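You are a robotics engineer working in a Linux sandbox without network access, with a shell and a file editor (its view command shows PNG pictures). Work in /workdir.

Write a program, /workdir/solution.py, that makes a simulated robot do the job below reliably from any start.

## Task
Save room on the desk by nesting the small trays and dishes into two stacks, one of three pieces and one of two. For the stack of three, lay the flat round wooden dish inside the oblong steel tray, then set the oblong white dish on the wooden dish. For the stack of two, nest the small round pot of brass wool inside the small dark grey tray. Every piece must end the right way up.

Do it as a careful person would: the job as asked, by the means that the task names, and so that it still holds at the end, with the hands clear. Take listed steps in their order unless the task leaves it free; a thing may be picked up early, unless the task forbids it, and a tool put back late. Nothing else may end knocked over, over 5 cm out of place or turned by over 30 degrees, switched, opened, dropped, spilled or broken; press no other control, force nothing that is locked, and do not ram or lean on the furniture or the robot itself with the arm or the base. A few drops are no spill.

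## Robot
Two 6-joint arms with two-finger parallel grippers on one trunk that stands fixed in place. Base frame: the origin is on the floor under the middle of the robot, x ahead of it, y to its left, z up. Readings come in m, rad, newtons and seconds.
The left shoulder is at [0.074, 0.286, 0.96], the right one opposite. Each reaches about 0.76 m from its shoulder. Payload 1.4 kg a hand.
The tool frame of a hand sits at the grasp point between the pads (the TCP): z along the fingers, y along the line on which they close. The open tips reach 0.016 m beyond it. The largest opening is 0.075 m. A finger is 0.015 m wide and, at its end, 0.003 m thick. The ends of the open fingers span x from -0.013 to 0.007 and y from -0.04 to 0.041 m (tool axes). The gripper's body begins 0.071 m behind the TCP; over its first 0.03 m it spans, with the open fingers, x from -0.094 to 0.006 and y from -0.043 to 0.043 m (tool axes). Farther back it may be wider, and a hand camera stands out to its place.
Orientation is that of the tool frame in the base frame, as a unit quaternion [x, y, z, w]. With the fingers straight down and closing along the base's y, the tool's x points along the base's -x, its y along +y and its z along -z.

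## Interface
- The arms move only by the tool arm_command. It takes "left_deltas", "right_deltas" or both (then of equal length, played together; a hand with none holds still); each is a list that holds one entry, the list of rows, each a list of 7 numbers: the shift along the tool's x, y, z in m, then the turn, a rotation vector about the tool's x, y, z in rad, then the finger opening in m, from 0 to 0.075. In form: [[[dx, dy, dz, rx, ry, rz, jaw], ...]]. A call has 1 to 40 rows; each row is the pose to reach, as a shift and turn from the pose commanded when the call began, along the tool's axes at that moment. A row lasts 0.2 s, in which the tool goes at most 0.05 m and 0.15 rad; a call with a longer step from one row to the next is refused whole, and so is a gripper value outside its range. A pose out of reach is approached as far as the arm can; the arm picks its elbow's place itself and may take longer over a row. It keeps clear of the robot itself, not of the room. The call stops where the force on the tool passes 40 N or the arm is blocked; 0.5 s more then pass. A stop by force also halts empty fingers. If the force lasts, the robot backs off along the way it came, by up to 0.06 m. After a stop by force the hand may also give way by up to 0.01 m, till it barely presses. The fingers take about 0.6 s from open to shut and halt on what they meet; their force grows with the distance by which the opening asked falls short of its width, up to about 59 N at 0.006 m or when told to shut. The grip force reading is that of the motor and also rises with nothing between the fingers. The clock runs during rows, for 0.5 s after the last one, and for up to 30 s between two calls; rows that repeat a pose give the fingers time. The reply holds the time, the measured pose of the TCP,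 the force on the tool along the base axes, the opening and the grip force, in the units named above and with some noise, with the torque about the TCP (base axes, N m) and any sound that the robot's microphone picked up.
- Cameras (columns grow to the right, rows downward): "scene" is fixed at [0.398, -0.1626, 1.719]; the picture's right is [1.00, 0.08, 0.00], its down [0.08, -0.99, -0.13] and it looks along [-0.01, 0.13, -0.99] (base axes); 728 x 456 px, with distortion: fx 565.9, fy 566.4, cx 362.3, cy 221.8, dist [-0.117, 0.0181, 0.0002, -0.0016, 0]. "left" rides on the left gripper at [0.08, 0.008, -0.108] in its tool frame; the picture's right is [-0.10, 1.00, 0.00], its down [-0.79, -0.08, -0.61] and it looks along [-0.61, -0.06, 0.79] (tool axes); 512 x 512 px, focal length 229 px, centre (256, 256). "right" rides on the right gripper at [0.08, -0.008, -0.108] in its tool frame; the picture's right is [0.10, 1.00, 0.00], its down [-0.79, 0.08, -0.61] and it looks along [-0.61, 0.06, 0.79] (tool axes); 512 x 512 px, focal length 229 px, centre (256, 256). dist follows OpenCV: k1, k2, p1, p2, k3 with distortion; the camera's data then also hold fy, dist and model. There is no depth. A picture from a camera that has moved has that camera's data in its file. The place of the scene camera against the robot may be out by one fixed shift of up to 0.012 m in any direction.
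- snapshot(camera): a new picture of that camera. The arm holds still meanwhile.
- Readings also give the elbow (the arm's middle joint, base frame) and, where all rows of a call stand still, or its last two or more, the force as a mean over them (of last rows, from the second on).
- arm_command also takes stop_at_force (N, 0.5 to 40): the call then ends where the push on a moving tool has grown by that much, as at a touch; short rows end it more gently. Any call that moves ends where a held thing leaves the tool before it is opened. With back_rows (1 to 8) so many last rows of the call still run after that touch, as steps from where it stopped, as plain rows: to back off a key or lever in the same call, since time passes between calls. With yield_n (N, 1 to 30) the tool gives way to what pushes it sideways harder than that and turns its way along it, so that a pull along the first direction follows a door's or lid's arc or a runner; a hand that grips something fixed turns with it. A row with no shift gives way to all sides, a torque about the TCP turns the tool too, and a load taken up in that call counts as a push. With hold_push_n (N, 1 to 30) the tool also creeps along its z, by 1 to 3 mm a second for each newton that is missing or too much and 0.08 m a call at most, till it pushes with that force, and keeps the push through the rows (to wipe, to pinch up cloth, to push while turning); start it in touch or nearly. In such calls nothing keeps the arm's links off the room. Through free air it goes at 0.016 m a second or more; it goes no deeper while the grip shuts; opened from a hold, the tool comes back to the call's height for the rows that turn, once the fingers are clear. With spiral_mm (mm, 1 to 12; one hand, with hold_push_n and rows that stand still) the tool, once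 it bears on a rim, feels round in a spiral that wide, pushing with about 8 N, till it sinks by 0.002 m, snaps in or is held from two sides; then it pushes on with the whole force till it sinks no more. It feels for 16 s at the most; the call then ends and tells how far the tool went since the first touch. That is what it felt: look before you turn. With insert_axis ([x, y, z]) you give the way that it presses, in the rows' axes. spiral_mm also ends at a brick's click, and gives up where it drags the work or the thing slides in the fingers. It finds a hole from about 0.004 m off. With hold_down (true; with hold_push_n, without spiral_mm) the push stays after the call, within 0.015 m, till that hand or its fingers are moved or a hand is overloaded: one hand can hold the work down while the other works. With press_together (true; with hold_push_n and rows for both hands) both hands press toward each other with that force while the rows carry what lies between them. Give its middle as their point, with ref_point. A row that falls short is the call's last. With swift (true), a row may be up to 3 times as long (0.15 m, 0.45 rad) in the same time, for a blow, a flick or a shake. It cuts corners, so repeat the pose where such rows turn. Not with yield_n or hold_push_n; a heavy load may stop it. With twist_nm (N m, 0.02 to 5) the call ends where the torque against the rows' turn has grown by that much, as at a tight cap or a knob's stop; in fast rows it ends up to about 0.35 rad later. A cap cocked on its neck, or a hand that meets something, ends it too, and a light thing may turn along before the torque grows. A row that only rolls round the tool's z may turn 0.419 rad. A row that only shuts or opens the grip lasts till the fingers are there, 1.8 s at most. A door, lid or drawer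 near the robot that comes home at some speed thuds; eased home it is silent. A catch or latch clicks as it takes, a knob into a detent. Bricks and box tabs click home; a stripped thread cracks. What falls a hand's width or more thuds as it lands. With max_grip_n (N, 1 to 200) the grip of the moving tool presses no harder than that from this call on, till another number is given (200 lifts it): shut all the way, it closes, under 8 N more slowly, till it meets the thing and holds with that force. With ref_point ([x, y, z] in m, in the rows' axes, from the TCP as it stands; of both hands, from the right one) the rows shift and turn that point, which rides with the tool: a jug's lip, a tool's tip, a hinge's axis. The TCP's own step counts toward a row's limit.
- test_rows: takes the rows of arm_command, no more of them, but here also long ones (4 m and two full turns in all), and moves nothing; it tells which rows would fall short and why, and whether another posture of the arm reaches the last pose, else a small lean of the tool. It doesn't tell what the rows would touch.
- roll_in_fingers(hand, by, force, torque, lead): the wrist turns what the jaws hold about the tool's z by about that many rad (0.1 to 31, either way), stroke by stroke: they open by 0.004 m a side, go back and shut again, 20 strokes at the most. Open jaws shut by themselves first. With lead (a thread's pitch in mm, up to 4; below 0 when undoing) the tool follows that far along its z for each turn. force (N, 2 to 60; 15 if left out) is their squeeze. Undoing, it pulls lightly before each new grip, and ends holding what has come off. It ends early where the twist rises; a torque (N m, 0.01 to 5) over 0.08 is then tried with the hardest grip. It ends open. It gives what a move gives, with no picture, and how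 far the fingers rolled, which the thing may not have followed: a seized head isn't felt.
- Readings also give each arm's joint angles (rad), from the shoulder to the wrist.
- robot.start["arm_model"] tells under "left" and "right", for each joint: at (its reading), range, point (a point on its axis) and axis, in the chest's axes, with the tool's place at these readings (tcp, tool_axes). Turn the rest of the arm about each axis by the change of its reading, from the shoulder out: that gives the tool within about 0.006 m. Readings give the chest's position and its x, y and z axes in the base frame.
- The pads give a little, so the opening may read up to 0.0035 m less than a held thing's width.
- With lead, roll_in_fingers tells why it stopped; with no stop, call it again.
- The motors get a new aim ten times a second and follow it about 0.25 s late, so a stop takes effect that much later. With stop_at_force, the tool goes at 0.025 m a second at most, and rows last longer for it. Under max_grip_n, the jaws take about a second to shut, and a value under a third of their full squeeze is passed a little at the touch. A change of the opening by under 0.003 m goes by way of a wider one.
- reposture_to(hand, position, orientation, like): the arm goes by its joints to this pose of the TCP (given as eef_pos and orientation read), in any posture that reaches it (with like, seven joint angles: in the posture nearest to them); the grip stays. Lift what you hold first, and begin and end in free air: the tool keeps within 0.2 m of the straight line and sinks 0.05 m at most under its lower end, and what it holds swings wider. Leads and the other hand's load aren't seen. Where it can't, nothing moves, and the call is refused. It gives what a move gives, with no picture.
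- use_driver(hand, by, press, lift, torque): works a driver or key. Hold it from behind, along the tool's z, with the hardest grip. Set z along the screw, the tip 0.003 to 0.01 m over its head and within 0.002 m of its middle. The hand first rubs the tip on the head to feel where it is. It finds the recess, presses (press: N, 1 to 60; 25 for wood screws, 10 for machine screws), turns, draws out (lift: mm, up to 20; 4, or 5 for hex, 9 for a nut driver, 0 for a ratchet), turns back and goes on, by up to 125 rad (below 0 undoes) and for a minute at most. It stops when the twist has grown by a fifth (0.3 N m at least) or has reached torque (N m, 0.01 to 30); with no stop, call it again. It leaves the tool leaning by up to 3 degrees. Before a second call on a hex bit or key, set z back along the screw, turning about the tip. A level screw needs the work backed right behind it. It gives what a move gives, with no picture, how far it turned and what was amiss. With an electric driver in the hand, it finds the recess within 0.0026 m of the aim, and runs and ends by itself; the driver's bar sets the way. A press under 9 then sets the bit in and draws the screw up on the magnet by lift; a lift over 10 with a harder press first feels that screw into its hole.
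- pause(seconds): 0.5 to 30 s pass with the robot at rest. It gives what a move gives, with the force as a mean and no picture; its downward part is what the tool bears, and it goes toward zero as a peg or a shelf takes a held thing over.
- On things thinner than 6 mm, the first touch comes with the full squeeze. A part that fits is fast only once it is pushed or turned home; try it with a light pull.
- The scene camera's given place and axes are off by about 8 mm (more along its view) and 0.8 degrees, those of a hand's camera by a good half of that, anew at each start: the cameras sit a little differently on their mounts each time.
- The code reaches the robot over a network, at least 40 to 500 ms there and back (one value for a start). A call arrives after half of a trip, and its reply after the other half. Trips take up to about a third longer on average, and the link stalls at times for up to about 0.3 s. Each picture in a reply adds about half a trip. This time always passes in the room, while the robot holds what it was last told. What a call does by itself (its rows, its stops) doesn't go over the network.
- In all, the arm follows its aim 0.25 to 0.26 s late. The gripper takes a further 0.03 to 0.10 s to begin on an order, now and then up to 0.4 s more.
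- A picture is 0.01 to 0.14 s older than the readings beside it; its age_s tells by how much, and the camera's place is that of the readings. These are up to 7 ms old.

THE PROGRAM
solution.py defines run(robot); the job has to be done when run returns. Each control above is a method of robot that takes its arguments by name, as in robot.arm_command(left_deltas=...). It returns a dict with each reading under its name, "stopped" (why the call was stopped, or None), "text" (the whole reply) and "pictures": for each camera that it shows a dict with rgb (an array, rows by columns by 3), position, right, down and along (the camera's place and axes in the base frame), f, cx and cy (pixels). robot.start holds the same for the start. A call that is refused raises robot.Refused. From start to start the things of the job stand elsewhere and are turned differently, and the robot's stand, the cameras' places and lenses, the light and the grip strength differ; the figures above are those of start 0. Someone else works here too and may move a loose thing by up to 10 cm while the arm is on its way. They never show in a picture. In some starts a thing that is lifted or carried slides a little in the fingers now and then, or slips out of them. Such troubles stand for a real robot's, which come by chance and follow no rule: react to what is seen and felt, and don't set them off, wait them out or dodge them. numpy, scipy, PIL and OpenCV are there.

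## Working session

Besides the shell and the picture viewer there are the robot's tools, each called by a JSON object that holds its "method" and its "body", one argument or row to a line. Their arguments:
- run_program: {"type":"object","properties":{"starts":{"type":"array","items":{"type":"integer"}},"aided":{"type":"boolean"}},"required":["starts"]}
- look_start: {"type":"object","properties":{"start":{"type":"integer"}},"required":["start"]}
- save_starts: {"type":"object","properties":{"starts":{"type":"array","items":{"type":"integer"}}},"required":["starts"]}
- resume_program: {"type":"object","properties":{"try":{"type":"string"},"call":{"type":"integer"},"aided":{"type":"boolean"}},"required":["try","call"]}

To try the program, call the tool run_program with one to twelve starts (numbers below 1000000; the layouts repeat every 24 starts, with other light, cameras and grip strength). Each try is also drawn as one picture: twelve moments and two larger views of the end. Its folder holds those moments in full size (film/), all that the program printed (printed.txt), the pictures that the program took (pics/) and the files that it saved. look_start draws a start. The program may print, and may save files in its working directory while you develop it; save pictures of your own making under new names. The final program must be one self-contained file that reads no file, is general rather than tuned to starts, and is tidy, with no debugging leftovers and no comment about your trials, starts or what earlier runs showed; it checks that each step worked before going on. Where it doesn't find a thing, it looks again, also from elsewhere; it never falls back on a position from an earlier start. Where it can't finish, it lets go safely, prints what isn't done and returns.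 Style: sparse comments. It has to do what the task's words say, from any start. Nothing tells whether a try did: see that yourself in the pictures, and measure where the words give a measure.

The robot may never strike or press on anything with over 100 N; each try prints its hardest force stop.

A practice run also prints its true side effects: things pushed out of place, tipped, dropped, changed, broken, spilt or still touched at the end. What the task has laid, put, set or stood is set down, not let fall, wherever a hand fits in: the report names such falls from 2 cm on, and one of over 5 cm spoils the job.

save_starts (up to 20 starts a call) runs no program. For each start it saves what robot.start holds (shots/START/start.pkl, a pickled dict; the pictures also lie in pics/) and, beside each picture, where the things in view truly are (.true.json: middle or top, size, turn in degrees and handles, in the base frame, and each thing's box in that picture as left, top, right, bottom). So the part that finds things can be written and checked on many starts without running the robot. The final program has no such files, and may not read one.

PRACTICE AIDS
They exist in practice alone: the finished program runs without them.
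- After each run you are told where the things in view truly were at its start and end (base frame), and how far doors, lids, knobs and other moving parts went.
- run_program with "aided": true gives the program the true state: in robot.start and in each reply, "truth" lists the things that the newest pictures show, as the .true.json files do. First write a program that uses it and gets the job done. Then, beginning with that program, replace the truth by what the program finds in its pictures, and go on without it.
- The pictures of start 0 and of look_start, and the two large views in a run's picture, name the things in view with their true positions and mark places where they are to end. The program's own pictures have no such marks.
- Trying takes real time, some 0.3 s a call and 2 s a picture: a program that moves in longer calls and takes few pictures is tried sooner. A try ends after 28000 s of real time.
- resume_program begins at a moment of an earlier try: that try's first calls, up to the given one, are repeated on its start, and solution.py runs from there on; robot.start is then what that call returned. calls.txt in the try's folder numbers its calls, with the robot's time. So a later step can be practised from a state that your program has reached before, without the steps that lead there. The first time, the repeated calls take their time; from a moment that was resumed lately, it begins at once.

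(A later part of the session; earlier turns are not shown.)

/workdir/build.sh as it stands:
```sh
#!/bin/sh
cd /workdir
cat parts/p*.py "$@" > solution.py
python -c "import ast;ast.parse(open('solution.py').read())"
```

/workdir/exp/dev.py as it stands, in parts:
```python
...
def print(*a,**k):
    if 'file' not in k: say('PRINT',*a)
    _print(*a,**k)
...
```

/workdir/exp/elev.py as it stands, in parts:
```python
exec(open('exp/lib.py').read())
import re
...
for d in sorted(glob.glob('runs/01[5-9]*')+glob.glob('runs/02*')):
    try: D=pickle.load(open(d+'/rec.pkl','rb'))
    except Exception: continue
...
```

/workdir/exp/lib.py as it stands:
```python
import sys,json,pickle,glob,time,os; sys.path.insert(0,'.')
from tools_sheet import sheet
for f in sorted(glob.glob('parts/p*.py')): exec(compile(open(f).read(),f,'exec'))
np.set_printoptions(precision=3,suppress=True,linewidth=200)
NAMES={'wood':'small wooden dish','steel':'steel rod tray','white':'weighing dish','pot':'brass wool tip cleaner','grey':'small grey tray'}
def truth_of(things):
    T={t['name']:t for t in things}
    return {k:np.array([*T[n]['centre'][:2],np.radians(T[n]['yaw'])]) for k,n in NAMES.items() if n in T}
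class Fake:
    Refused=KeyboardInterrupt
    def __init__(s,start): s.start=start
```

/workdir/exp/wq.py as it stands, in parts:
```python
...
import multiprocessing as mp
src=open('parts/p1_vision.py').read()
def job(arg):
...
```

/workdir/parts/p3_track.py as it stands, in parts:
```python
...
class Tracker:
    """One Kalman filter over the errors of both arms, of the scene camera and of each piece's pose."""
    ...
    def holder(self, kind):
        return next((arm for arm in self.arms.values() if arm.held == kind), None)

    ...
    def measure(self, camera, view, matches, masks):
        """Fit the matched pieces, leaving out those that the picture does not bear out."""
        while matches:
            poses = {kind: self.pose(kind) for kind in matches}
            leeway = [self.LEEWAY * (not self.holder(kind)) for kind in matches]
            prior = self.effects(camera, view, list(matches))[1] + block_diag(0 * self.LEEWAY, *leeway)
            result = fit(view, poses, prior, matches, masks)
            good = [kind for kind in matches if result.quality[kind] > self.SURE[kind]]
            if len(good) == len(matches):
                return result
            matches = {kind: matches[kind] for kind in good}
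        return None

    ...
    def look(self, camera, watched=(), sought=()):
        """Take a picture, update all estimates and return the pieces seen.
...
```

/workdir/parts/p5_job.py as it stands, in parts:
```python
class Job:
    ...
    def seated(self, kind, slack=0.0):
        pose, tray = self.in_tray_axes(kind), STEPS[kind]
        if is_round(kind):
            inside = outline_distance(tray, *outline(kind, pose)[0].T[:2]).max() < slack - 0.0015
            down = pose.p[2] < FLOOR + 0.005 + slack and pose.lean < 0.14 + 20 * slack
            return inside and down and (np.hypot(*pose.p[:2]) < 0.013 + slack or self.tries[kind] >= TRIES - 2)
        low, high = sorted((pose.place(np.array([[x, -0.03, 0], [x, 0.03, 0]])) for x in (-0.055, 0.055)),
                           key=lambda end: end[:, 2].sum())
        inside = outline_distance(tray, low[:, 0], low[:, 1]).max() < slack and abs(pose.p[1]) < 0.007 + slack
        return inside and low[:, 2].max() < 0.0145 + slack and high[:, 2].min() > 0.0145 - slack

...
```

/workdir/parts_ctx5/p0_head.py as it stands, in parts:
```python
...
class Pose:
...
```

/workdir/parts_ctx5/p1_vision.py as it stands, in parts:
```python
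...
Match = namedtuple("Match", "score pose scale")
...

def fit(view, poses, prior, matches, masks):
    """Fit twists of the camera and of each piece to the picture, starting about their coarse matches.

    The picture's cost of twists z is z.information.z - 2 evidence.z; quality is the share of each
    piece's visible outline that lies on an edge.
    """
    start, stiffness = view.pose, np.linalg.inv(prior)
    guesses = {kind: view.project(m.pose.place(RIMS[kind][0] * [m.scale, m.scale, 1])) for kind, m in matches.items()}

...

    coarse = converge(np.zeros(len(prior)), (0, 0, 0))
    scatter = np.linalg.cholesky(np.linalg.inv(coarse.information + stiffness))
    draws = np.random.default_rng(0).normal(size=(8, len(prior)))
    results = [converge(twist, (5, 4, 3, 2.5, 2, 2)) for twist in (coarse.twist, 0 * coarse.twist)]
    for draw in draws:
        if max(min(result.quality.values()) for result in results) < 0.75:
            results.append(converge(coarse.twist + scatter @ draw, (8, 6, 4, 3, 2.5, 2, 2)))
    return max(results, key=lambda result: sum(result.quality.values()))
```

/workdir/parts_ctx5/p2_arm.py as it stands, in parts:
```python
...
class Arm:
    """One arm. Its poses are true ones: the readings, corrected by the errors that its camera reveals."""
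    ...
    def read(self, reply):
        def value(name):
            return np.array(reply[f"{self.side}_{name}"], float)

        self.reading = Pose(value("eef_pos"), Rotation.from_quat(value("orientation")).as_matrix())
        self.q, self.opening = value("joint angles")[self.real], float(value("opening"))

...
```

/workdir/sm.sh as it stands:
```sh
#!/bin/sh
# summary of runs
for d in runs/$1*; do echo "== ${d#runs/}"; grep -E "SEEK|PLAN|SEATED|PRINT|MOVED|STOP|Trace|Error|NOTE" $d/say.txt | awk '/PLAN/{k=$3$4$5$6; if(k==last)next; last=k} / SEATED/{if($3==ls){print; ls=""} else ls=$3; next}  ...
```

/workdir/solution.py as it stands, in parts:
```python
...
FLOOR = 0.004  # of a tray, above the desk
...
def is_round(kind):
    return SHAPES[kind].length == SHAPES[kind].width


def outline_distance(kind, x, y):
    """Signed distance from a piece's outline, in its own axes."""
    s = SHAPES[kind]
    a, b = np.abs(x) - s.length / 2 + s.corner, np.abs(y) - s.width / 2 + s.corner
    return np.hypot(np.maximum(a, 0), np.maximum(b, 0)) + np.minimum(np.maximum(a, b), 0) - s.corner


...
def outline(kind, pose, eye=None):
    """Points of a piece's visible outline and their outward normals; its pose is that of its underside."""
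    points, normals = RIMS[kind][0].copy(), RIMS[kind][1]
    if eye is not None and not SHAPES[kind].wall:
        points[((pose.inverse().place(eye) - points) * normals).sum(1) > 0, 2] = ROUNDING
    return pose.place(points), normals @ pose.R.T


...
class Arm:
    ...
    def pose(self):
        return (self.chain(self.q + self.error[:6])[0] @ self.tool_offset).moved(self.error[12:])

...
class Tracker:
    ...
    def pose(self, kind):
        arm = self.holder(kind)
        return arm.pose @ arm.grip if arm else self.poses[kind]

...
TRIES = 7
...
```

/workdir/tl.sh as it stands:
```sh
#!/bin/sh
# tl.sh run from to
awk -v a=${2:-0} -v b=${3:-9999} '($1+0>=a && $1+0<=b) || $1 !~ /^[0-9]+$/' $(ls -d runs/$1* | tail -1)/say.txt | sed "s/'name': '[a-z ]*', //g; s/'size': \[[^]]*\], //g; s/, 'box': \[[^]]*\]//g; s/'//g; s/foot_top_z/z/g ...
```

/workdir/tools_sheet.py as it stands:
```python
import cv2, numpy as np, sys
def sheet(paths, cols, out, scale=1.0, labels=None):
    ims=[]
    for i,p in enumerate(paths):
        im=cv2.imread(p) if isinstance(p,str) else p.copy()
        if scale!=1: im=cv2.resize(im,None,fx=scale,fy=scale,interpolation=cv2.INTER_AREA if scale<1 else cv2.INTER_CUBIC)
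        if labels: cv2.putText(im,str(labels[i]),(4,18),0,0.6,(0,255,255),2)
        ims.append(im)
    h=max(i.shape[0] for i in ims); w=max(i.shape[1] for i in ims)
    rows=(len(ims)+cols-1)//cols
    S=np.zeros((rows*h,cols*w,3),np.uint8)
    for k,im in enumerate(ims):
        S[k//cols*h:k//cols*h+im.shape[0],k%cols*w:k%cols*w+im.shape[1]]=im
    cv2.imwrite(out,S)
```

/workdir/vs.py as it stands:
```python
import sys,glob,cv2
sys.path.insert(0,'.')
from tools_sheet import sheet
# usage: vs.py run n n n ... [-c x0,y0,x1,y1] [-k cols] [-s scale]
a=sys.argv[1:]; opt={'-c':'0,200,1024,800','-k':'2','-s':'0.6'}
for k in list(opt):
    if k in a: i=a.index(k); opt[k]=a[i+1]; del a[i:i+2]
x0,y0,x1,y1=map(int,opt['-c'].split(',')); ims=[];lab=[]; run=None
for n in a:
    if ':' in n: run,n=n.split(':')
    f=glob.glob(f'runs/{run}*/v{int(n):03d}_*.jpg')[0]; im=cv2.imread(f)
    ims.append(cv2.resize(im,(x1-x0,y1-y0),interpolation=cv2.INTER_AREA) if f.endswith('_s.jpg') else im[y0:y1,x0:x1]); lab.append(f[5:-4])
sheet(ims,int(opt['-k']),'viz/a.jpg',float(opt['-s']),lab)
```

```bash
cd /workdir; N=40 ./sm.sh 025; grep -n "PLAN white" runs/025_start58/say.txt | head -2; W=150 ./tl.sh 025_start58 48 78
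```

```text
== 025_start40
 4 wood right t46 c3.34; 5 wood to spot (396,-26) right t34 c1.83; 5 wood from spot left t15 c0.53; 7 wood to spot (396,-26) right t38 c1.89; 29 wood left t15 c0.54; 56 S wood (-1.2,-0.8,4.3) (-0.1,2.5) ; 59 white left t0 c0.16; 88 S white (5.7,-0.8,15.7) (-5.9,1.2) ; 90 pot right t28 c1.66;120 S pot (0.5,-0.8,2.9) (-0.3,0.1) ;122 Both stacks are done.;
== 025_start41
 4 wood right t34 c2.24; 38 S wood (-3.7,0.8,3.1) (-1.6,-0.7) ; 41 white left t0 c0.33; 70 S white (4.8,-0.2,14.8) (-4.9,0.4) ; 72 pot right t15 c1.03;100 S pot (-1.2,0.7,3.9) (-0.9,0.2) ;102 Both stacks are done.;
== 025_start42
 4 wood right t34 c1.73; 34 S wood (0.5,1.2,4.8) (-1.7,-0) ; 37 white left t8 c0.36; 67 S white (-1,-0.4,15) (-5.2,0.6) ; 69 pot right t38 c2.36;100 S pot (4.3,-1.2,4.6) (-0.8,0.4) ;102 Both stacks are done.;
== 025_start43
 4 wood right t28 c1.27; 34 S wood (-0.7,1.8,4.4) (-1.8,-0.5) ; 37 white left t22 c0.99; 39 white left t15 c0.75; 54 Setback: the white dish does not sit in the fingers as it should.;104 S white (-5.4,-1.4,13.1) (-6,-0) ;106 pot right t42 c2.28;137 S pot (-1.2,-3.8,4.7) (-0.7,-0) ;139 Both stacks are done.;
== 025_start44
 4 wood right t28 c1.37; 6 wood right t34 c1.62; 30 S wood (0.5,4.9,3.9) (-0.5,-0.9) ; 33 white left t0 c0.17; 63 S white (-3.2,-0.2,15.6) (5.7,1.6) ; 65 pot right t38 c2.00; 93 S pot (0.5,0.8,3.5) (-0.5,-0.2) ; 95 Both stacks are done.;
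== 025_start45
 4 wood right t22 c0.91; 31 S wood (1.6,3.5,5.1) (-0.7,-0.1) ; 34 white left t8 c0.30; 65 S white (-4.3,-0.3,16.3) (-5.3,0.2) ; 67 pot right t28 c1.32; 95 S pot (0.9,0.6,3.8) (-0.7,-0.1) ; 97 Both stacks are done.;
== 025_start46
 4 wood right t22 c0.92; 30 S wood (0.3,0.6,4.9) (-1.6,-0.5) ; 33 white left t38 c2.91; 36 white left t28 c1.98; 66 S white (-2.3,4.5,14.5) (-5.7,0.2) ; 68 pot right t22 c0.97; 95 S pot (-2.3,-0.7,4.1) (-0.9,-0.3) ; 97 Both stacks are done.;
== 025_start47
 4 wood right t34 c2.44; 5 wood to spot (404,-4) right t34 c1.60; 5 wood from spot left t15 c0.53; 7 wood to spot (404,-4) right t34 c1.67; 28 wood left t15 c0.57; 58 S wood (1.7,-0.6,5.3) (-0.5,2.6) ; 61 white left t0 c0.18; 90 S white (5,-4.1,13.8) (-6,0.8) ; 92 pot right t34 c1.64;120 S pot (-0.6,-1.5,3.5) (-0.8,-0) ;122 Both stacks are done.;
== 025_start48
 4 wood right t34 c2.29; 6 wood right t38 c2.49; 33 S wood (0.9,-0.4,2.8) (-3.1,0.2) ; 36 white left t0 c0.26; 69 S white (4.9,-3.9,15.4) (-5,0.9) ; 71 pot right t28 c1.53;100 S pot (2.1,0.1,4.3) (-1.1,0.3) ;102 Both stacks are done.;
== 025_start49
 4 wood right t28 c1.80; 30 S wood (-2.1,1.3,3.9) (-2.3,-0.7) ; 33 white left t0 c0.16; 62 S white (4.7,2.5,15.8) (-5.4,1.1) ; 64 pot right t28 c1.61; 91 S pot (-0.9,0.1,4.7) (-0.9,-0.6) ; 93 Both stacks are done.;
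== 025_start51
 10 wood right t22 c0.88; 44 S wood (-0.4,0.9,4.3) (-0.3,-0.4) ; 47 white left t0 c0.04; 76 S white (-1.3,-3.8,14.7) (-5.2,-1.3) ; 78 pot right t28 c1.27;105 S pot (2.2,0.7,4.1) (-0.9,-0) ;107 Both stacks are done.;
== 025_start58
 4 wood right t22 c1.01; 6 wood right t15 c0.86; 32 S wood (-1,0.4,5.1) (-2.5,-1.8) ; 35 white right t8 c0.29; 44 white right t15 c0.73; 74 S white (12.6,-0.7,15.5) (5.6,0.1) ; 76 pot right t28 c1.65;102 S pot (-0.6,-1.5,4.2) (-1,0) ;104 Both stacks are done.;
40: 35 PLAN white  right tilt 8 family 0 cost 0.29
43: 37 PLAN white  right tilt 8 family 0 cost 0.30
 48 look r white q0.87 z0.0 l0.0
 49   move r to (300.6,163.3,45.6) err (-1.8,-1.7,-3.9) (-0.6,0.4,-0.0) e0.90 F [-0.1, -1.6, 1.5] open 29.7 
 50   move r to (300.6,163.3,45.6) err (0.5,0.4,-1.5) (0.0,-0.0,0.0) e0.90 F [3.1, 6.5, -1.8] open 29.7 
 51   move r to (301.9,165.9,24.0) err (-1.4,0.1,1.0) (0.2,0.1,0.0) e0.92 F [-0.1, 1.0, 2.3] open 29.7 contact
 52 look r white q0.82 z0.0 l0.0
 53   jaw r 0.0 -> 2.0 52.9 F [-2.7, -5.8, 1.7] z 24.0
 54   move r to (301.3,164.9,58.0) err (0.7,0.1,3.6) (-0.2,0.0,-0.0) e0.83 F [-2.4, -4.5, -3.3] open 2.0 
 55 look r white q0.88 z37.3 l0.1 grip(2.1,33.3,24.6)
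 56   move r to (409.8,46.2,64.4) err (-0.0,-2.5,-5.2) (-0.7,0.8,-0.1) e1.34 F [-0.3, 0.5, -0.1] open 2.0 
 57 look r wood q0.83 z4.3 l2.6|white q0.89 z38.1 l5.0 grip(2.1,33.3,24.6)|steel q0.93 z-0.1 l0.0|grey
 58   move r to (454.6,6.4,62.2) err (0.1,0.3,3.0) (0.1,-0.2,0.2) e1.29 F [-4.8, -3.1, 0.6] open 2.0 
 59 look r pot|white q0.86 z42.9 l6.1 grip(2.1,33.2,24.7)|steel q0.76 z-0.2 l0.0|grey
 60   move r to (454.6,6.4,57.3) err (-2.3,-0.5,-2.9) (-0.2,0.3,-0.1) e1.33 F [3.2, 2.6, 0.8] open 2.0 
 61   move r to (454.6,6.4,57.3) err (0.4,1.1,2.2) (0.2,-0.1,-0.2) e1.31 F [-2.3, -1.5, -1.6] open 2.0 
 62 look r pot|white q0.86 z35.3 l6.1 grip(2.1,33.2,24.7)|steel q0.76 z-0.2 l0.0|grey
 63   move r to (454.7,6.4,44.1) err (-1.2,-0.5,-1.4) (-0.2,0.2,0.1) e1.34 F [0.2, 0.5, 1.5] open 2.0 contact
 64 look r pot|white q0.66 z18.5 l6.4 grip(8.8,33.3,23.0)|steel q0.87 z-0.2 l0.0|grey
 65   move r to (459.5,11.9,39.0) err (1.5,1.7,1.7) (0.2,-0.4,0.1) e1.26 F [-4.5, -3.5, 0.6] open 2.0 contact
 66   move r to (459.5,11.9,37.2) err (1.4,0.7,1.4) (0.2,-0.2,0.1) e1.27 F [4.1, 2.6, 2.4] open 2.0 contact
 67 look r pot|white q0.85 z15.1 l5.8 grip(2.4,33.2,24.2)|steel q0.76 z-0.2 l0.0|grey
 67 SEATED white (12.5,-0.9,15.1) (5.8,-0.1) yaw 0.4 
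 68   jaw r 7.0 -> 7.4 0.0 F [-0.1, 0.5, 0.4] z 39.2
 69   move r to (461.1,11.7,68.7) err (1.9,1.6,2.6) (0.3,-0.4,0.0) e1.22 F [0.7, -0.7, -2.5] open 7.4 
 70   jaw r 75.0 -> 75.1 0.1 F [-2.2, -1.3, -1.9] z 73.8
 71   move r to (457.0,6.3,127.0) err (1.1,0.0,1.6) (0.3,-0.5,-0.2) e1.18 F [-2.7, -1.1, -2.1] open 75.1 
 72 look r pot|white q0.92 z15.7 l5.5|steel q0.87 z-0.2 l0.0|grey
 73   move r to (418.2,40.5,127.6) err (-1.7,-0.4,-4.2) (-0.2,0.2,0.3) e1.25 F [-3.6, -3.3, -1.9] open 75.1 
 74 look r pot|white q0.89 z15.5 l5.6|steel q0.93 z-0.2 l0.0|grey
 74 SEATED white (12.6,-0.7,15.5) (5.6,0.1) yaw 0.5 
 75   move r to (300.0,-450.0,230.0) err (-1.6,0.3,0.4) (0.4,0.4,-0.0) e1.58 F [-3.2, 3.3, -3.0] open 75.1 
 76 look s pot q1.00 z0.1 l0.1|white q0.96 z15.3 l5.7|steel MISSING|grey q0.97 z0.0 l0.1
 76 PLAN pot  right tilt 28 family 0 cost 1.65
 77   move r to (453.9,-93.7,168.8) err (-1.4,2.2,-2.9) (0.5,1.1,-0.2) e1.60 F [-1.6, -1.4, -0.2] open 75.1 
 78 look r pot q0.97 z0.0 l0.1|white q0.94 z15.3 l5.6|grey
 78 PLAN pot  right tilt 28 family 0 cost 1.65
```

View /workdir/runs/025_start58/film.png

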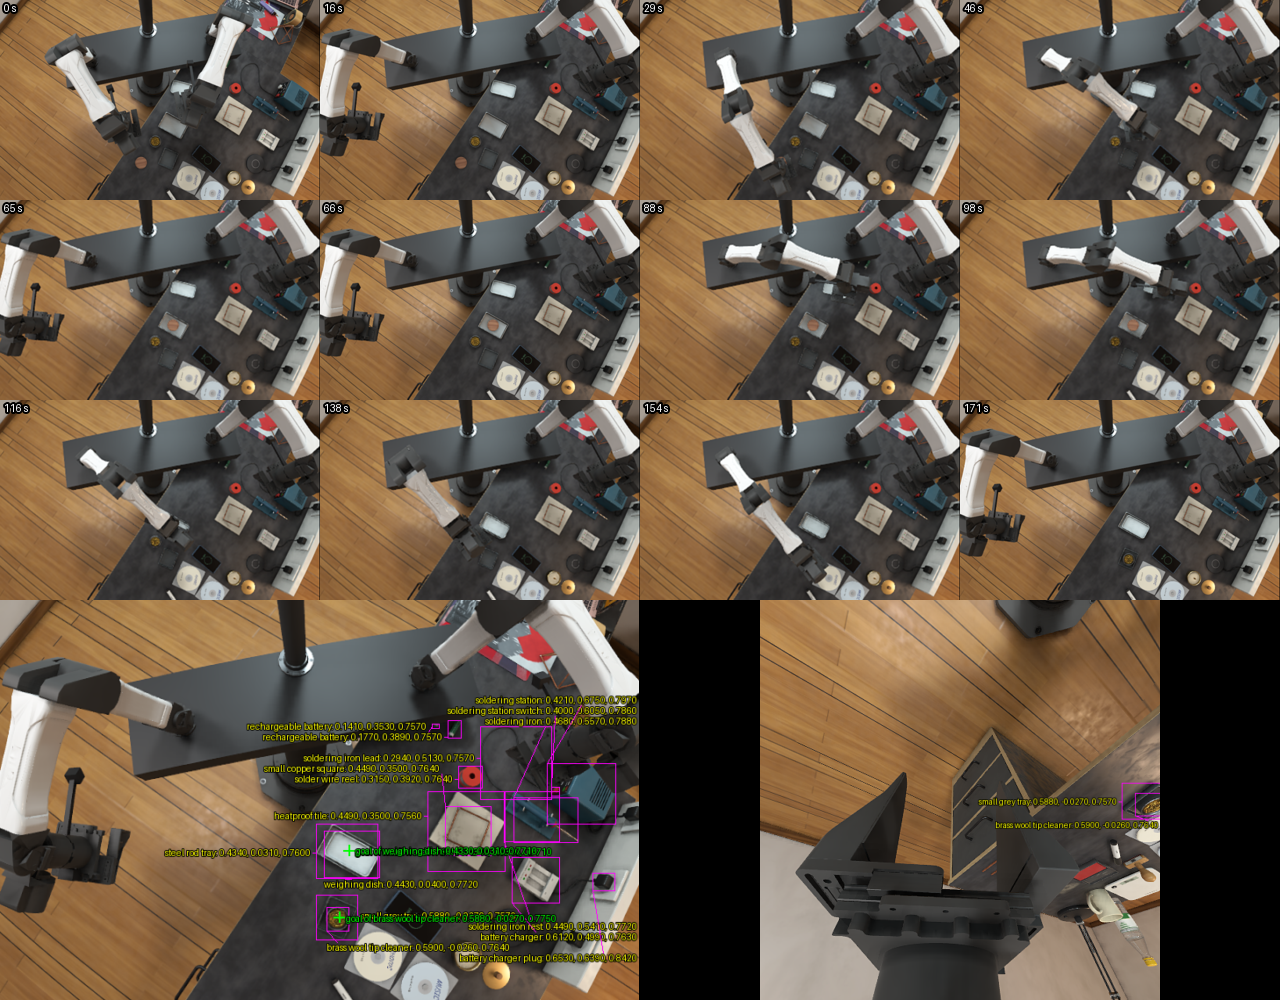

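```bash
cd /workdir; W=150 ./tl.sh 025_start43 44 75; python vs.py 025_start58:62 64 67 025_start43:51 53 54 -c 0,100,1024,900 -k 3 -s 0.5
```

```text
 44   move l to (341.0,81.9,45.7) err (1.2,-2.2,0.0) (-0.2,0.1,0.0) e2.04 F [-0.8, 1.4, 2.7] open 29.8 
 45   move l to (341.0,81.9,45.7) err (-0.5,1.6,-2.4) (0.5,0.0,-0.0) e2.06 F [1.5, -2.0, -1.4] open 29.8 
 46   move l to (343.7,81.0,24.0) err (-2.4,2.1,-0.2) (0.3,0.2,0.1) e2.07 F [-1.6, 1.7, 2.2] open 29.8 contact
 47 look l white q0.86 z0.1 l0.0
 48   jaw l 0.0 -> 1.7 54.6 F [-0.8, -1.0, 3.2] z 24.2
 49   move l to (342.6,81.1,58.2) err (-0.8,0.8,-2.9) (0.2,0.3,-0.1) e2.04 F [-0.4, 1.4, -3.6] open 1.7 
 50 look l white q0.92 z31.1 l0.2 grip(1.9,33.4,24.7)
 51   move l to (456.3,-53.0,63.7) err (-0.0,-1.2,1.4) (-0.4,-0.2,-0.1) e1.15 F [-1.5, 1.0, -1.0] open 1.7 
 52 look l wood q0.71 z5.8 l2.9|white q0.77 z39.1 l6.0 grip(2.0,33.2,24.7)|steel q0.96 z-0.1 l0.1|grey
 53   move l to (515.8,-7.1,62.3) err (-2.4,-0.5,1.1) (0.1,-0.2,0.3) e0.98 F [-6.0, 4.8, -0.5] open 1.7 
 54 look l pot|white MISSING|steel q0.85 z-0.1 l0.1
 54 PRINT Setback: the white dish does not sit in the fingers as it should.
 55   move l to (342.7,81.5,58.4) err (-2.0,2.7,-3.1) (-0.1,0.4,-0.3) e2.04 F [4.1, -2.5, -2.2] open 1.7 
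 56 look l white q0.93 z31.0 l0.7 grip(1.9,33.2,24.6)
 57   move l to (342.4,81.7,24.2) err (-0.6,-1.2,0.6) (-0.1,0.1,-0.2) e2.06 F [0.0, 0.4, 1.9] open 1.7 contact
 58   jaw l 6.7 -> 7.5 0.2 F [-0.2, -0.9, 1.4] z 24.3
 59   move l to (341.8,80.5,54.8) err (2.0,-1.7,1.1) (-0.1,-0.3,-0.4) e2.02 F [0.6, 0.4, -1.7] open 7.5 
 60   jaw l 75.0 -> 74.6 0.0 F [-0.7, 0.8, -2.8] z 57.3
 61   move l to (337.7,81.0,111.4) err (0.6,-1.2,-1.1) (0.3,0.1,-0.1) e1.94 F [0.9, 0.3, -1.1] open 74.6 
 62   move l to (300.0,420.0,250.0) err (-2.5,2.4,2.9) (0.2,-0.7,-0.2) e1.63 F [-2.6, -1.7, -1.7] open 74.6 
 63 look s wood q0.75 z5.8 l3.0|pot q1.00 z-0.0 l0.0|white q0.99 z0.7 l1.2|steel q1.00 z-0.1 l0.1|grey q1.00 z0.1 l0.1
 64 look s wood q0.67 z5.9 l3.0|pot|white|steel|grey
 64 PLAN white  left tilt 15 family 3 cost 0.93
 65   move l to (327.0,89.9,172.2) err (-3.6,0.1,-3.0) (0.4,0.6,0.0) e1.88 F [1.2, -1.1, 1.0] open 74.6 
 66 look l wood q0.77 z6.0 l3.1|white q0.95 z2.4 l0.5|steel
 66 PLAN white  left tilt 15 family 3 cost 0.94
 67   move l to (335.7,85.0,105.3) err (1.3,-3.4,1.6) (0.0,-0.4,0.1) e1.96 F [-0.8, -0.5, 2.1] open 74.6 
 68 look l wood q0.73 z6.0 l3.2|white q0.93 z2.2 l0.2|steel
 69   move l to (340.4,83.2,65.6) err (0.8,-2.1,2.5) (-0.3,-0.2,0.2) e2.02 F [0.1, -0.3, 1.2] open 30.3 
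 70 look l wood q0.87 z6.1 l3.2|white q0.90 z2.0 l0.1
 71   move l to (342.6,82.5,47.6) err (0.3,-1.8,-1.1) (0.0,0.1,-0.2) e2.05 F [-0.1, -0.3, 1.9] open 30.3 
 72   move l to (345.3,81.6,26.0) err (-2.2,0.2,0.6) (-0.0,-0.0,-0.2) e2.07 F [0.1, -1.1, 2.1] open 30.3 contact
 73 look l white q0.83 z2.0 l0.1
 74   jaw l 0.0 -> 1.6 54.5 F [-0.2, -1.7, 1.4] z 26.3
 75   move l to (343.0,81.7,58.4) err (-0.6,0.7,-2.7) (0.0,0.2,-0.1) e2.04 F [-1.2, 0.7, -3.1] open 1.6 Traceback (most recent call last):
  File "/workdir/vs.py", line 11, in <module>
    f=glob.glob(f'runs/{run}*/v{int(n):03d}_*.jpg')[0]; im=cv2.imread(f)
      ~~~~~~~~~~~~~~~~~~~~~~~~~~~~~~~~~~~~~~~~~~~~~^^^
IndexError: list index out of range
```

View /workdir/viz/a.jpg

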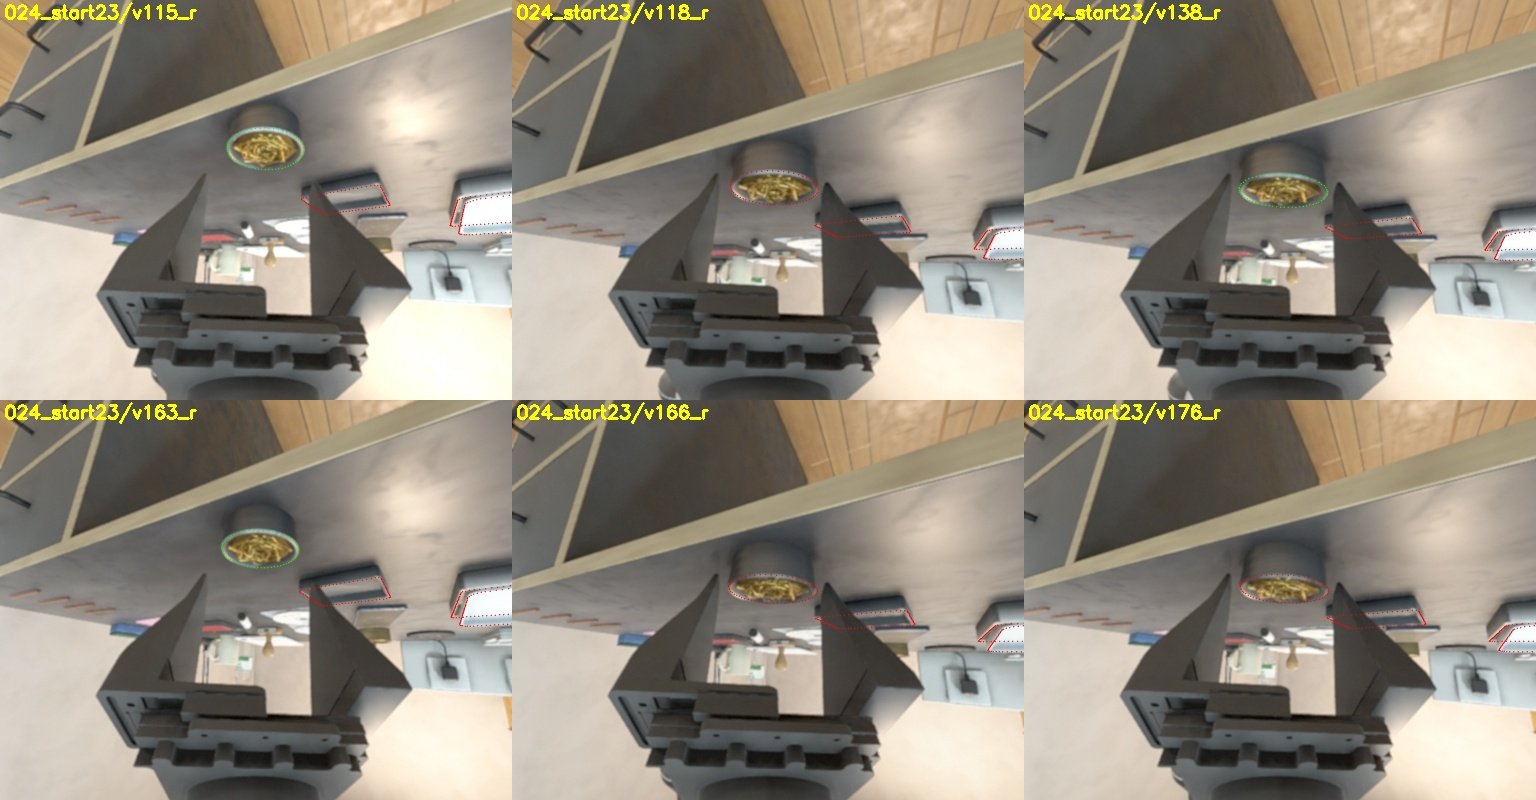

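```bash
cd /workdir; python exp/rp.py 025_start58 62 67 "SHOW=[62,64]"; cp viz/a.jpg viz/b.jpg;  python exp/rp.py 025_start43 52 54 "SHOW=[52,54]"; python - <<'E'
import cv2,numpy as np
a,b=cv2.imread('viz/b.jpg'),cv2.imread('viz/a.jpg'); cv2.imwrite('viz/a.jpg',cv2.resize(np.vstack([a,b]),None,fx=0.9,fy=0.9,interpolation=cv2.INTER_AREA))
E
```

```text
62 r 0.4s [ 0.1 -0.2 -0.4] [-0.1  0.1  0. ] po 0.90 wh 0.86 st 0.76 gr 0.95 
   first fit {'pot': (np.float32(0.9), np.float32(0.84), np.float64(1.0)), 'white': (np.float32(0.86), np.float32(0.36), np.float64(1.0)), 'steel': (np.float32(0.76), np.float32(0.24), np.float64(1.0)), 'grey': (np.float32(0.95), np.float32(0.55), np.float64(1.0))} [[0.0, -0.0, -0.3, -0.2, 0.2, 0.1], [-0.3, 0.5, 0.2, 0.1, 2.8, -0.3], [-0.0, -0.0, -0.4, 0.2, -0.7, -0.5], [0.1, -0.1, -0.1, 0.4, -0.1, -9.2], [0.2, 0.1, 0.1, 1.3, -2.5, -5.3]]
64 r 1.0s [-0.5 -0.   0.4] [-0.  -0.1  0.1] po 0.92 wh 0.66 st 0.87 gr 0.93 
   first fit {'pot': (np.float32(0.92), np.float32(0.81), np.float64(0.97)), 'white': (np.float32(0.66), np.float32(0.39), np.float64(0.94)), 'steel': (np.float32(0.87), np.float32(0.18), np.float64(0.97)), 'grey': (np.float32(0.93), np.float32(0.56), np.float64(1.0))} [[-0.0, 0.0, 0.0, 0.0, -1.2, 0.1], [-0.6, 0.1, 0.0, 0.1, 4.9, -1.6], [-4.5, -5.2, -0.7, 10.0, -4.8, -3.2], [1.1, 0.1, 0.0, 0.4, 0.9, -4.6], [-0.7, -0.1, -0.1, 0.3, 0.6, -6.1]]
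67 r 0.5s [ 0.3 -0.9  0. ] [ 0. -0.  0.] po 0.82 wh 0.85 st 0.76 gr 0.93 
52 l 0.9s [-2.7  0.7 -2.1] [0.5 0.8 0.2] wh 0.79 st 0.98 gr 0.90 wo 0.71 
   first fit {'white': (np.float32(0.79), np.float32(0.24), np.float64(1.03)), 'steel': (np.float32(0.98), np.float32(0.28), np.float64(1.03)), 'grey': (np.float32(0.9), np.float32(0.19), np.float64(1.06)), 'wood': (np.float32(0.71), np.float32(0.35), np.float64(1.06))} [[-1.3, 0.5, -1.2, 4.3, 12.0, 0.9], [-2.7, 1.1, -2.5, -0.2, 5.7, -2.9], [0.4, -0.3, -0.2, 1.6, -0.4, -1.9], [1.5, -1.1, 0.4, -2.4, -0.9, 6.5], [0.5, -0.5, -0.1, 2.5, 1.8, -1.9]]
54 l 0.8s [-2.6 -3.6  0.8] [-0.4  0.2  0.1] po 0.90 st 0.85 MISS
   first fit {'pot': (np.float32(0.93), np.float32(0.72), np.float64(0.97)), 'white': (np.float32(0.4), np.float32(0.26), np.float64(1.0)), 'steel': (np.float32(0.85), np.float32(0.16), np.float64(1.0))} [[-0.9, -1.0, 0.7, -6.5, 3.0, 1.3], [1.3, 1.9, -0.4, 3.5, 2.2, -0.3], [-10.5, 10.6, -1.7, -40.8, -28.7, -3.5], [0.6, 2.8, 0.3, 1.4, 0.3, 0.1]]
```

View /workdir/viz/a.jpg

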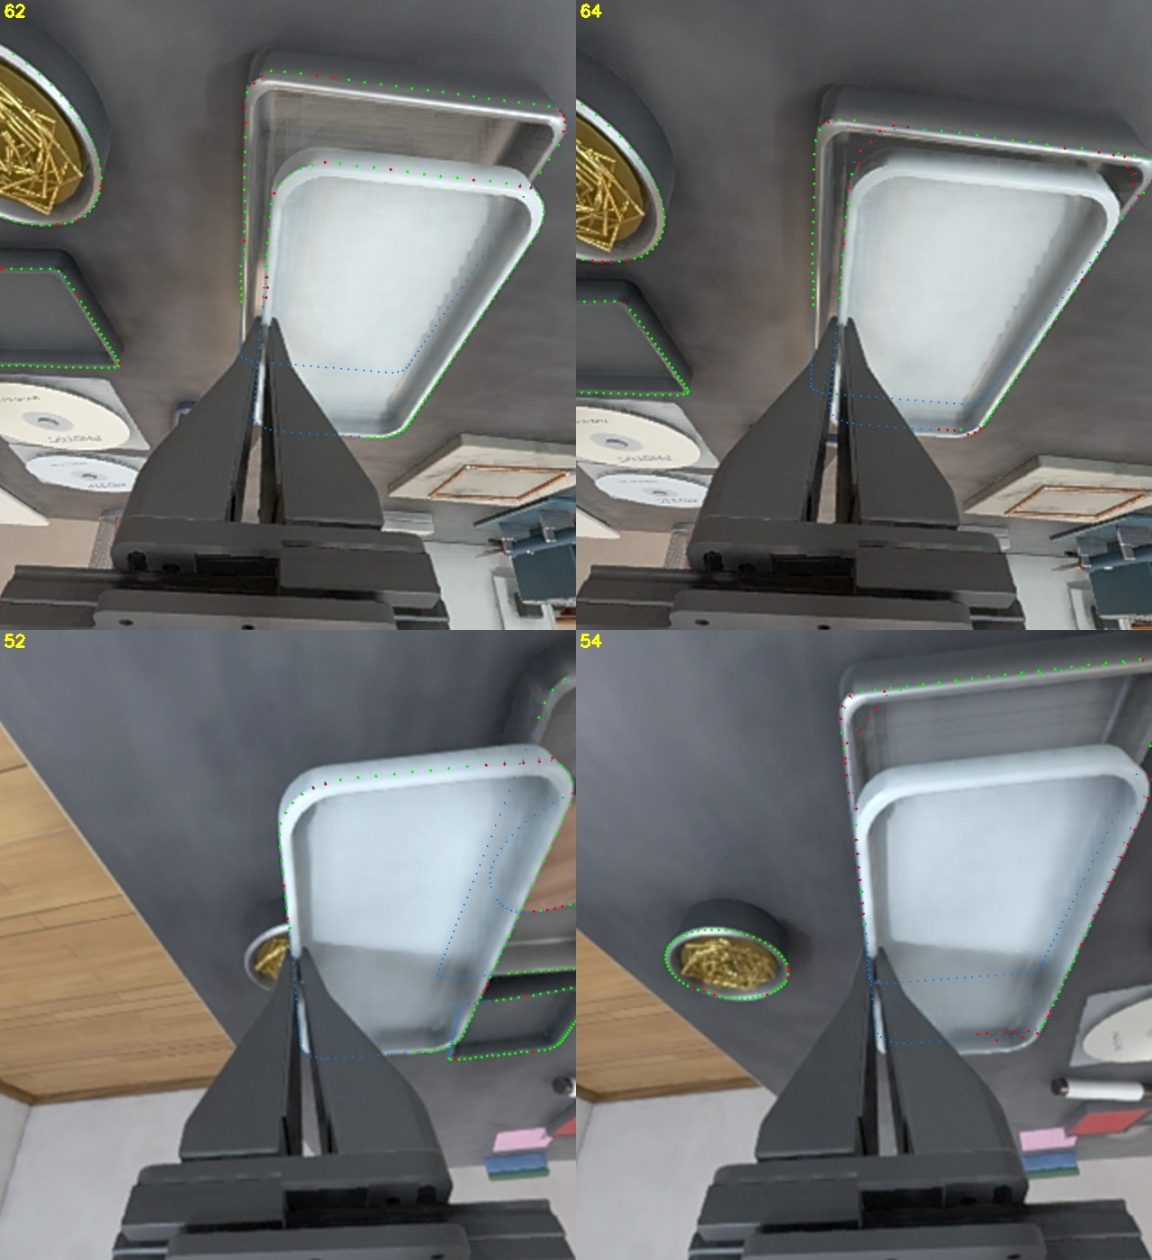

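```bash
cd /workdir; cat > exp/held.py <<'E'
# single-step replays of looks with a held piece: held.py parts_dir out pattern...
import sys
src=open('exp/lib.py').read().replace("parts/p*",sys.argv[1]+"/p*"); exec(src)
Q={}
_abs=Tracker.absorb
def absorb(s,c,v,r): Q.update(r.quality); _abs(s,c,v,r)
Tracker.absorb=absorb
out={}
for d in sorted(sum((glob.glob('runs/'+p+'*') for p in sys.argv[3:]),[])):
    D=pickle.load(open(d+'/rec.pkl','rb')); rb=Fake(D['start']); arms={s:Arm(rb,s) for s in('left','right')}; tr=Tracker(rb,arms)
    for L in D['looks']:
        c=L['camera']
        if c=='scene' or not L['arms'][c]['held']: continue
        tr.cov=L['cov'].copy(); tr.scene_error=L['scene'].copy(); tr.poses={k:Pose(*p) for k,p in L['poses'].items()}; tr.handled=L['handled']
        for s,a in arms.items():
            x=L['arms'][s]; a.travel=x['travel']; a.error=x['error'].copy(); a.finger_edges=[0]*9
            a.q,a.opening,a.reading,a.mount,a.held=x['q'],x['opening'],Pose(*x['reading']),Pose(*x['mount']),x['held']
            if a.held: a.grip=Pose(*x['grip'])
        r=D['calls'][L['n']-1][2]; rb.snapshot=lambda camera: r; Q.clear(); a=arms[c]; g=a.grip.p.copy(); t=time.time()
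        seen=tr.look(c,L['watched'],L['sought'])
        out[d[5:],L['n']]=(a.held,dict(Q),(a.grip.p-g)*1e3,time.time()-t)
pickle.dump(out,open(sys.argv[2],'wb'))
E
python - <<'E'
def sub(f,a,b):
    s=open(f).read(); assert s.count(a)==1,(f,a,s.count(a)); open(f,'w').write(s.replace(a,b))
sub('parts/p3_track.py','''            result = fit(view, poses, prior, matches, masks)
''','''            firm = {kind: Match(0.0, poses[kind], 1.0) for kind in matches if self.holder(kind)}
            starts = [{**matches, **firm}] * bool(firm) + [matches]
            result = best_fit(fit(view, poses, prior, start, masks) for start in starts)
''')
sub('parts/p1_vision.py','''    return max(results, key=lambda result: sum(result.quality.values()))
''','''    return best_fit(results)
''')
sub('parts/p1_vision.py','''def fit(view, poses''','''def best_fit(fits):
    return max(fits, key=lambda result: sum(result.quality.values()))


def fit(view, poses''')
E
(OMP_NUM_THREADS=1 python exp/held.py parts_ctx5 /tmp/h_old.pkl 025 024 022 019 & OMP_NUM_THREADS=1 python exp/held.py parts /tmp/h_new.pkl 025 024 022 019; wait) 2>&1 | tail
cat > exp/heldcmp.py <<'E'
import pickle,numpy as np,sys
a,b=(pickle.load(open(f,'rb')) for f in sys.argv[1:3])
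print(len(a),'time',sum(v[3] for v in a.values())/len(a),sum(v[3] for v in b.values())/len(b))
for k in a:
    A,B=a[k],b[k]; h=A[0]
    f=lambda X: ' '.join('%s%.2f'%(n[:2],q) for n,q in X[1].items())+' d'+str(X[2].round(1).tolist())
    if set(A[1])!=set(B[1]) or np.abs(A[2]-B[2]).max()>1 or np.abs(B[2]).max()>2.5 or h not in B[1]: print(k,h,'|',f(A),'|',f(B))
E
python exp/heldcmp.py /tmp/h_old.pkl /tmp/h_new.pkl
```

```text
433 time 0.3553872124978081 0.5080257849660261
('022_start38', 121) wood | st0.77 gr0.93 wo0.74 d[-1.6, -3.3, -0.7] | st0.82 gr0.93 wo0.74 d[-1.6, -3.3, -0.6]
('022_start39', 273) pot | po0.91 d[-0.8, -2.8, -0.6] | po0.91 d[-0.8, -2.8, -0.6]
('024_start19', 128) pot |  d[0.0, -0.3, 0.0] |  d[0.0, -0.3, 0.0]
('024_start21', 100) white | po0.89 wh0.70 st0.76 d[6.0, -0.0, -2.0] | po0.88 wh0.75 st0.76 d[-0.1, -0.0, -0.5]
('024_start23', 490) pot |  d[0.0, -0.3, 0.0] |  d[0.0, -0.3, 0.0]
('025_start41', 55) white | wh0.82 st0.87 wo0.85 d[0.9, -0.0, 2.8] | wh0.82 st0.87 wo0.85 d[0.9, -0.0, 2.8]
('025_start42', 27) wood | st0.83 d[-0.0, 0.0, 0.0] | st0.90 wo0.49 d[-1.0, 0.0, -0.3]
('025_start43', 19) wood | gr0.96 d[0.0, -2.0, 0.0] | gr0.96 d[0.0, -2.0, 0.0]
('025_start43', 27) wood | st0.96 wo0.41 d[-2.6, -0.1, -1.1] | st0.93 wo0.50 d[-3.3, -0.0, -1.1]
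('025_start43', 54) white | po0.85 st0.85 d[0.0, 0.0, 0.0] | po0.90 wh0.87 st0.82 d[-0.0, -0.2, -0.3]
('025_start43', 78) white | wh0.75 st0.98 gr0.94 wo0.90 d[2.8, -0.3, -0.9] | wh0.75 st0.98 gr0.94 wo0.90 d[2.8, -0.3, -0.9]
('025_start43', 85) white | po0.92 wh0.84 st0.73 d[-2.7, 0.0, 0.7] | po0.92 wh0.84 st0.73 d[-2.7, 0.0, 0.7]
('025_start45', 24) wood | st0.87 wo0.54 d[-0.5, 0.0, 0.1] | st0.84 wo0.61 d[-0.5, -0.0, -2.1]
('025_start46', 18) wood | st0.84 wo0.50 d[-0.7, -0.1, 2.1] | st0.82 wo0.53 d[-1.0, -0.0, 0.6]
('025_start58', 64) white | po0.92 wh0.66 st0.87 gr0.93 d[6.7, 0.0, -1.7] | po0.90 wh0.92 st0.84 gr0.94 d[0.0, 0.0, -0.1]
('025_start58', 67) white | po0.82 wh0.85 st0.76 gr0.93 d[-6.5, -0.1, 1.2] | po0.82 wh0.85 st0.76 gr0.93 d[-6.5, -0.1, 1.2]
```

```bash
cd /workdir; diff -r parts_ctx5 parts; ls runs | tail -3
```

```text
diff -r parts_ctx5/p1_vision.py parts/p1_vision.py
157a158,161
> def best_fit(fits):
>     return max(fits, key=lambda result: sum(result.quality.values()))
> 
> 
206c210
<     return max(results, key=lambda result: sum(result.quality.values()))
---
>     return best_fit(results)
diff -r parts_ctx5/p3_track.py parts/p3_track.py
28c28
<         self.poses, self.handled = {}, set()
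---
>         self.poses, self.handled, self.latest = {}, set(), None
54a55
>         self.latest = view
56a58,62
>     def colour_shows(self, kind):
>         """Whether the latest picture has a piece's colour where that piece should be."""
>         view, inner = self.latest, self.pose(kind).place(RIMS[kind][0] * [0.5, 0.5, 1])
>         return looks_like(kind, view.sample(view.project(inner)[None])[0] - view.desk).mean() > 0.15
> 
105c111,113
<             result = fit(view, poses, prior, matches, masks)
---
>             firm = {kind: Match(0.0, poses[kind], 1.0) for kind in matches if self.holder(kind)}
>             starts = [{**matches, **firm}] * bool(firm) + [matches]
>             result = best_fit(fit(view, poses, prior, start, masks) for start in starts)
diff -r parts_ctx5/p5_job.py parts/p5_job.py
82,84c82,83
<         """Whether a piece is not between the fingers; seen edge-on, only the grip can tell."""
<         ray = (arm.pose @ arm.mount).p - self.tracker.pose(kind).place(UP * SHAPES[kind].height)
<         return kind not in self.sight(arm, [kind]) and ray[2] > 0.3 * np.linalg.norm(ray)
---
>         """Whether a piece is not between the fingers; seen edge-on, it may show by its colour only."""
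>         return kind not in self.sight(arm, [kind]) and not self.tracker.colour_shows(kind)
025_start49
025_start51
025_start58
```

```bash
cd /workdir; python - <<'E'
def sub(f,a,b):
    s=open(f).read(); assert s.count(a)==1,(f,a,s.count(a)); open(f,'w').write(s.replace(a,b))
sub('parts/p5_job.py','''        if is_round(kind):
            inside = outline_distance(tray, *outline(kind, pose)[0].T[:2]).max() < slack - 0.0015
            down = pose.p[2] < FLOOR + 0.005 + slack and pose.lean < 0.14 + 20 * slack
            return inside and down and (np.hypot(*pose.p[:2]) < 0.013 + slack or self.tries[kind] >= TRIES - 2)
''','''        allowed = 0.033 if self.tries[kind] >= TRIES - 2 else 0.01 if self.tracker.holder(kind) else 0.013
        if np.hypot(*pose.p[:2]) > allowed + slack:
            return False
        if is_round(kind):
            inside = outline_distance(tray, *outline(kind, pose)[0].T[:2]).max() < slack - 0.0015
            return inside and pose.p[2] < FLOOR + 0.005 + slack and pose.lean < 0.14 + 20 * slack
''')
E
./build.sh exp/dev.py; python -c "import solution"; grep -c shove solution.py
```

```text
0
```

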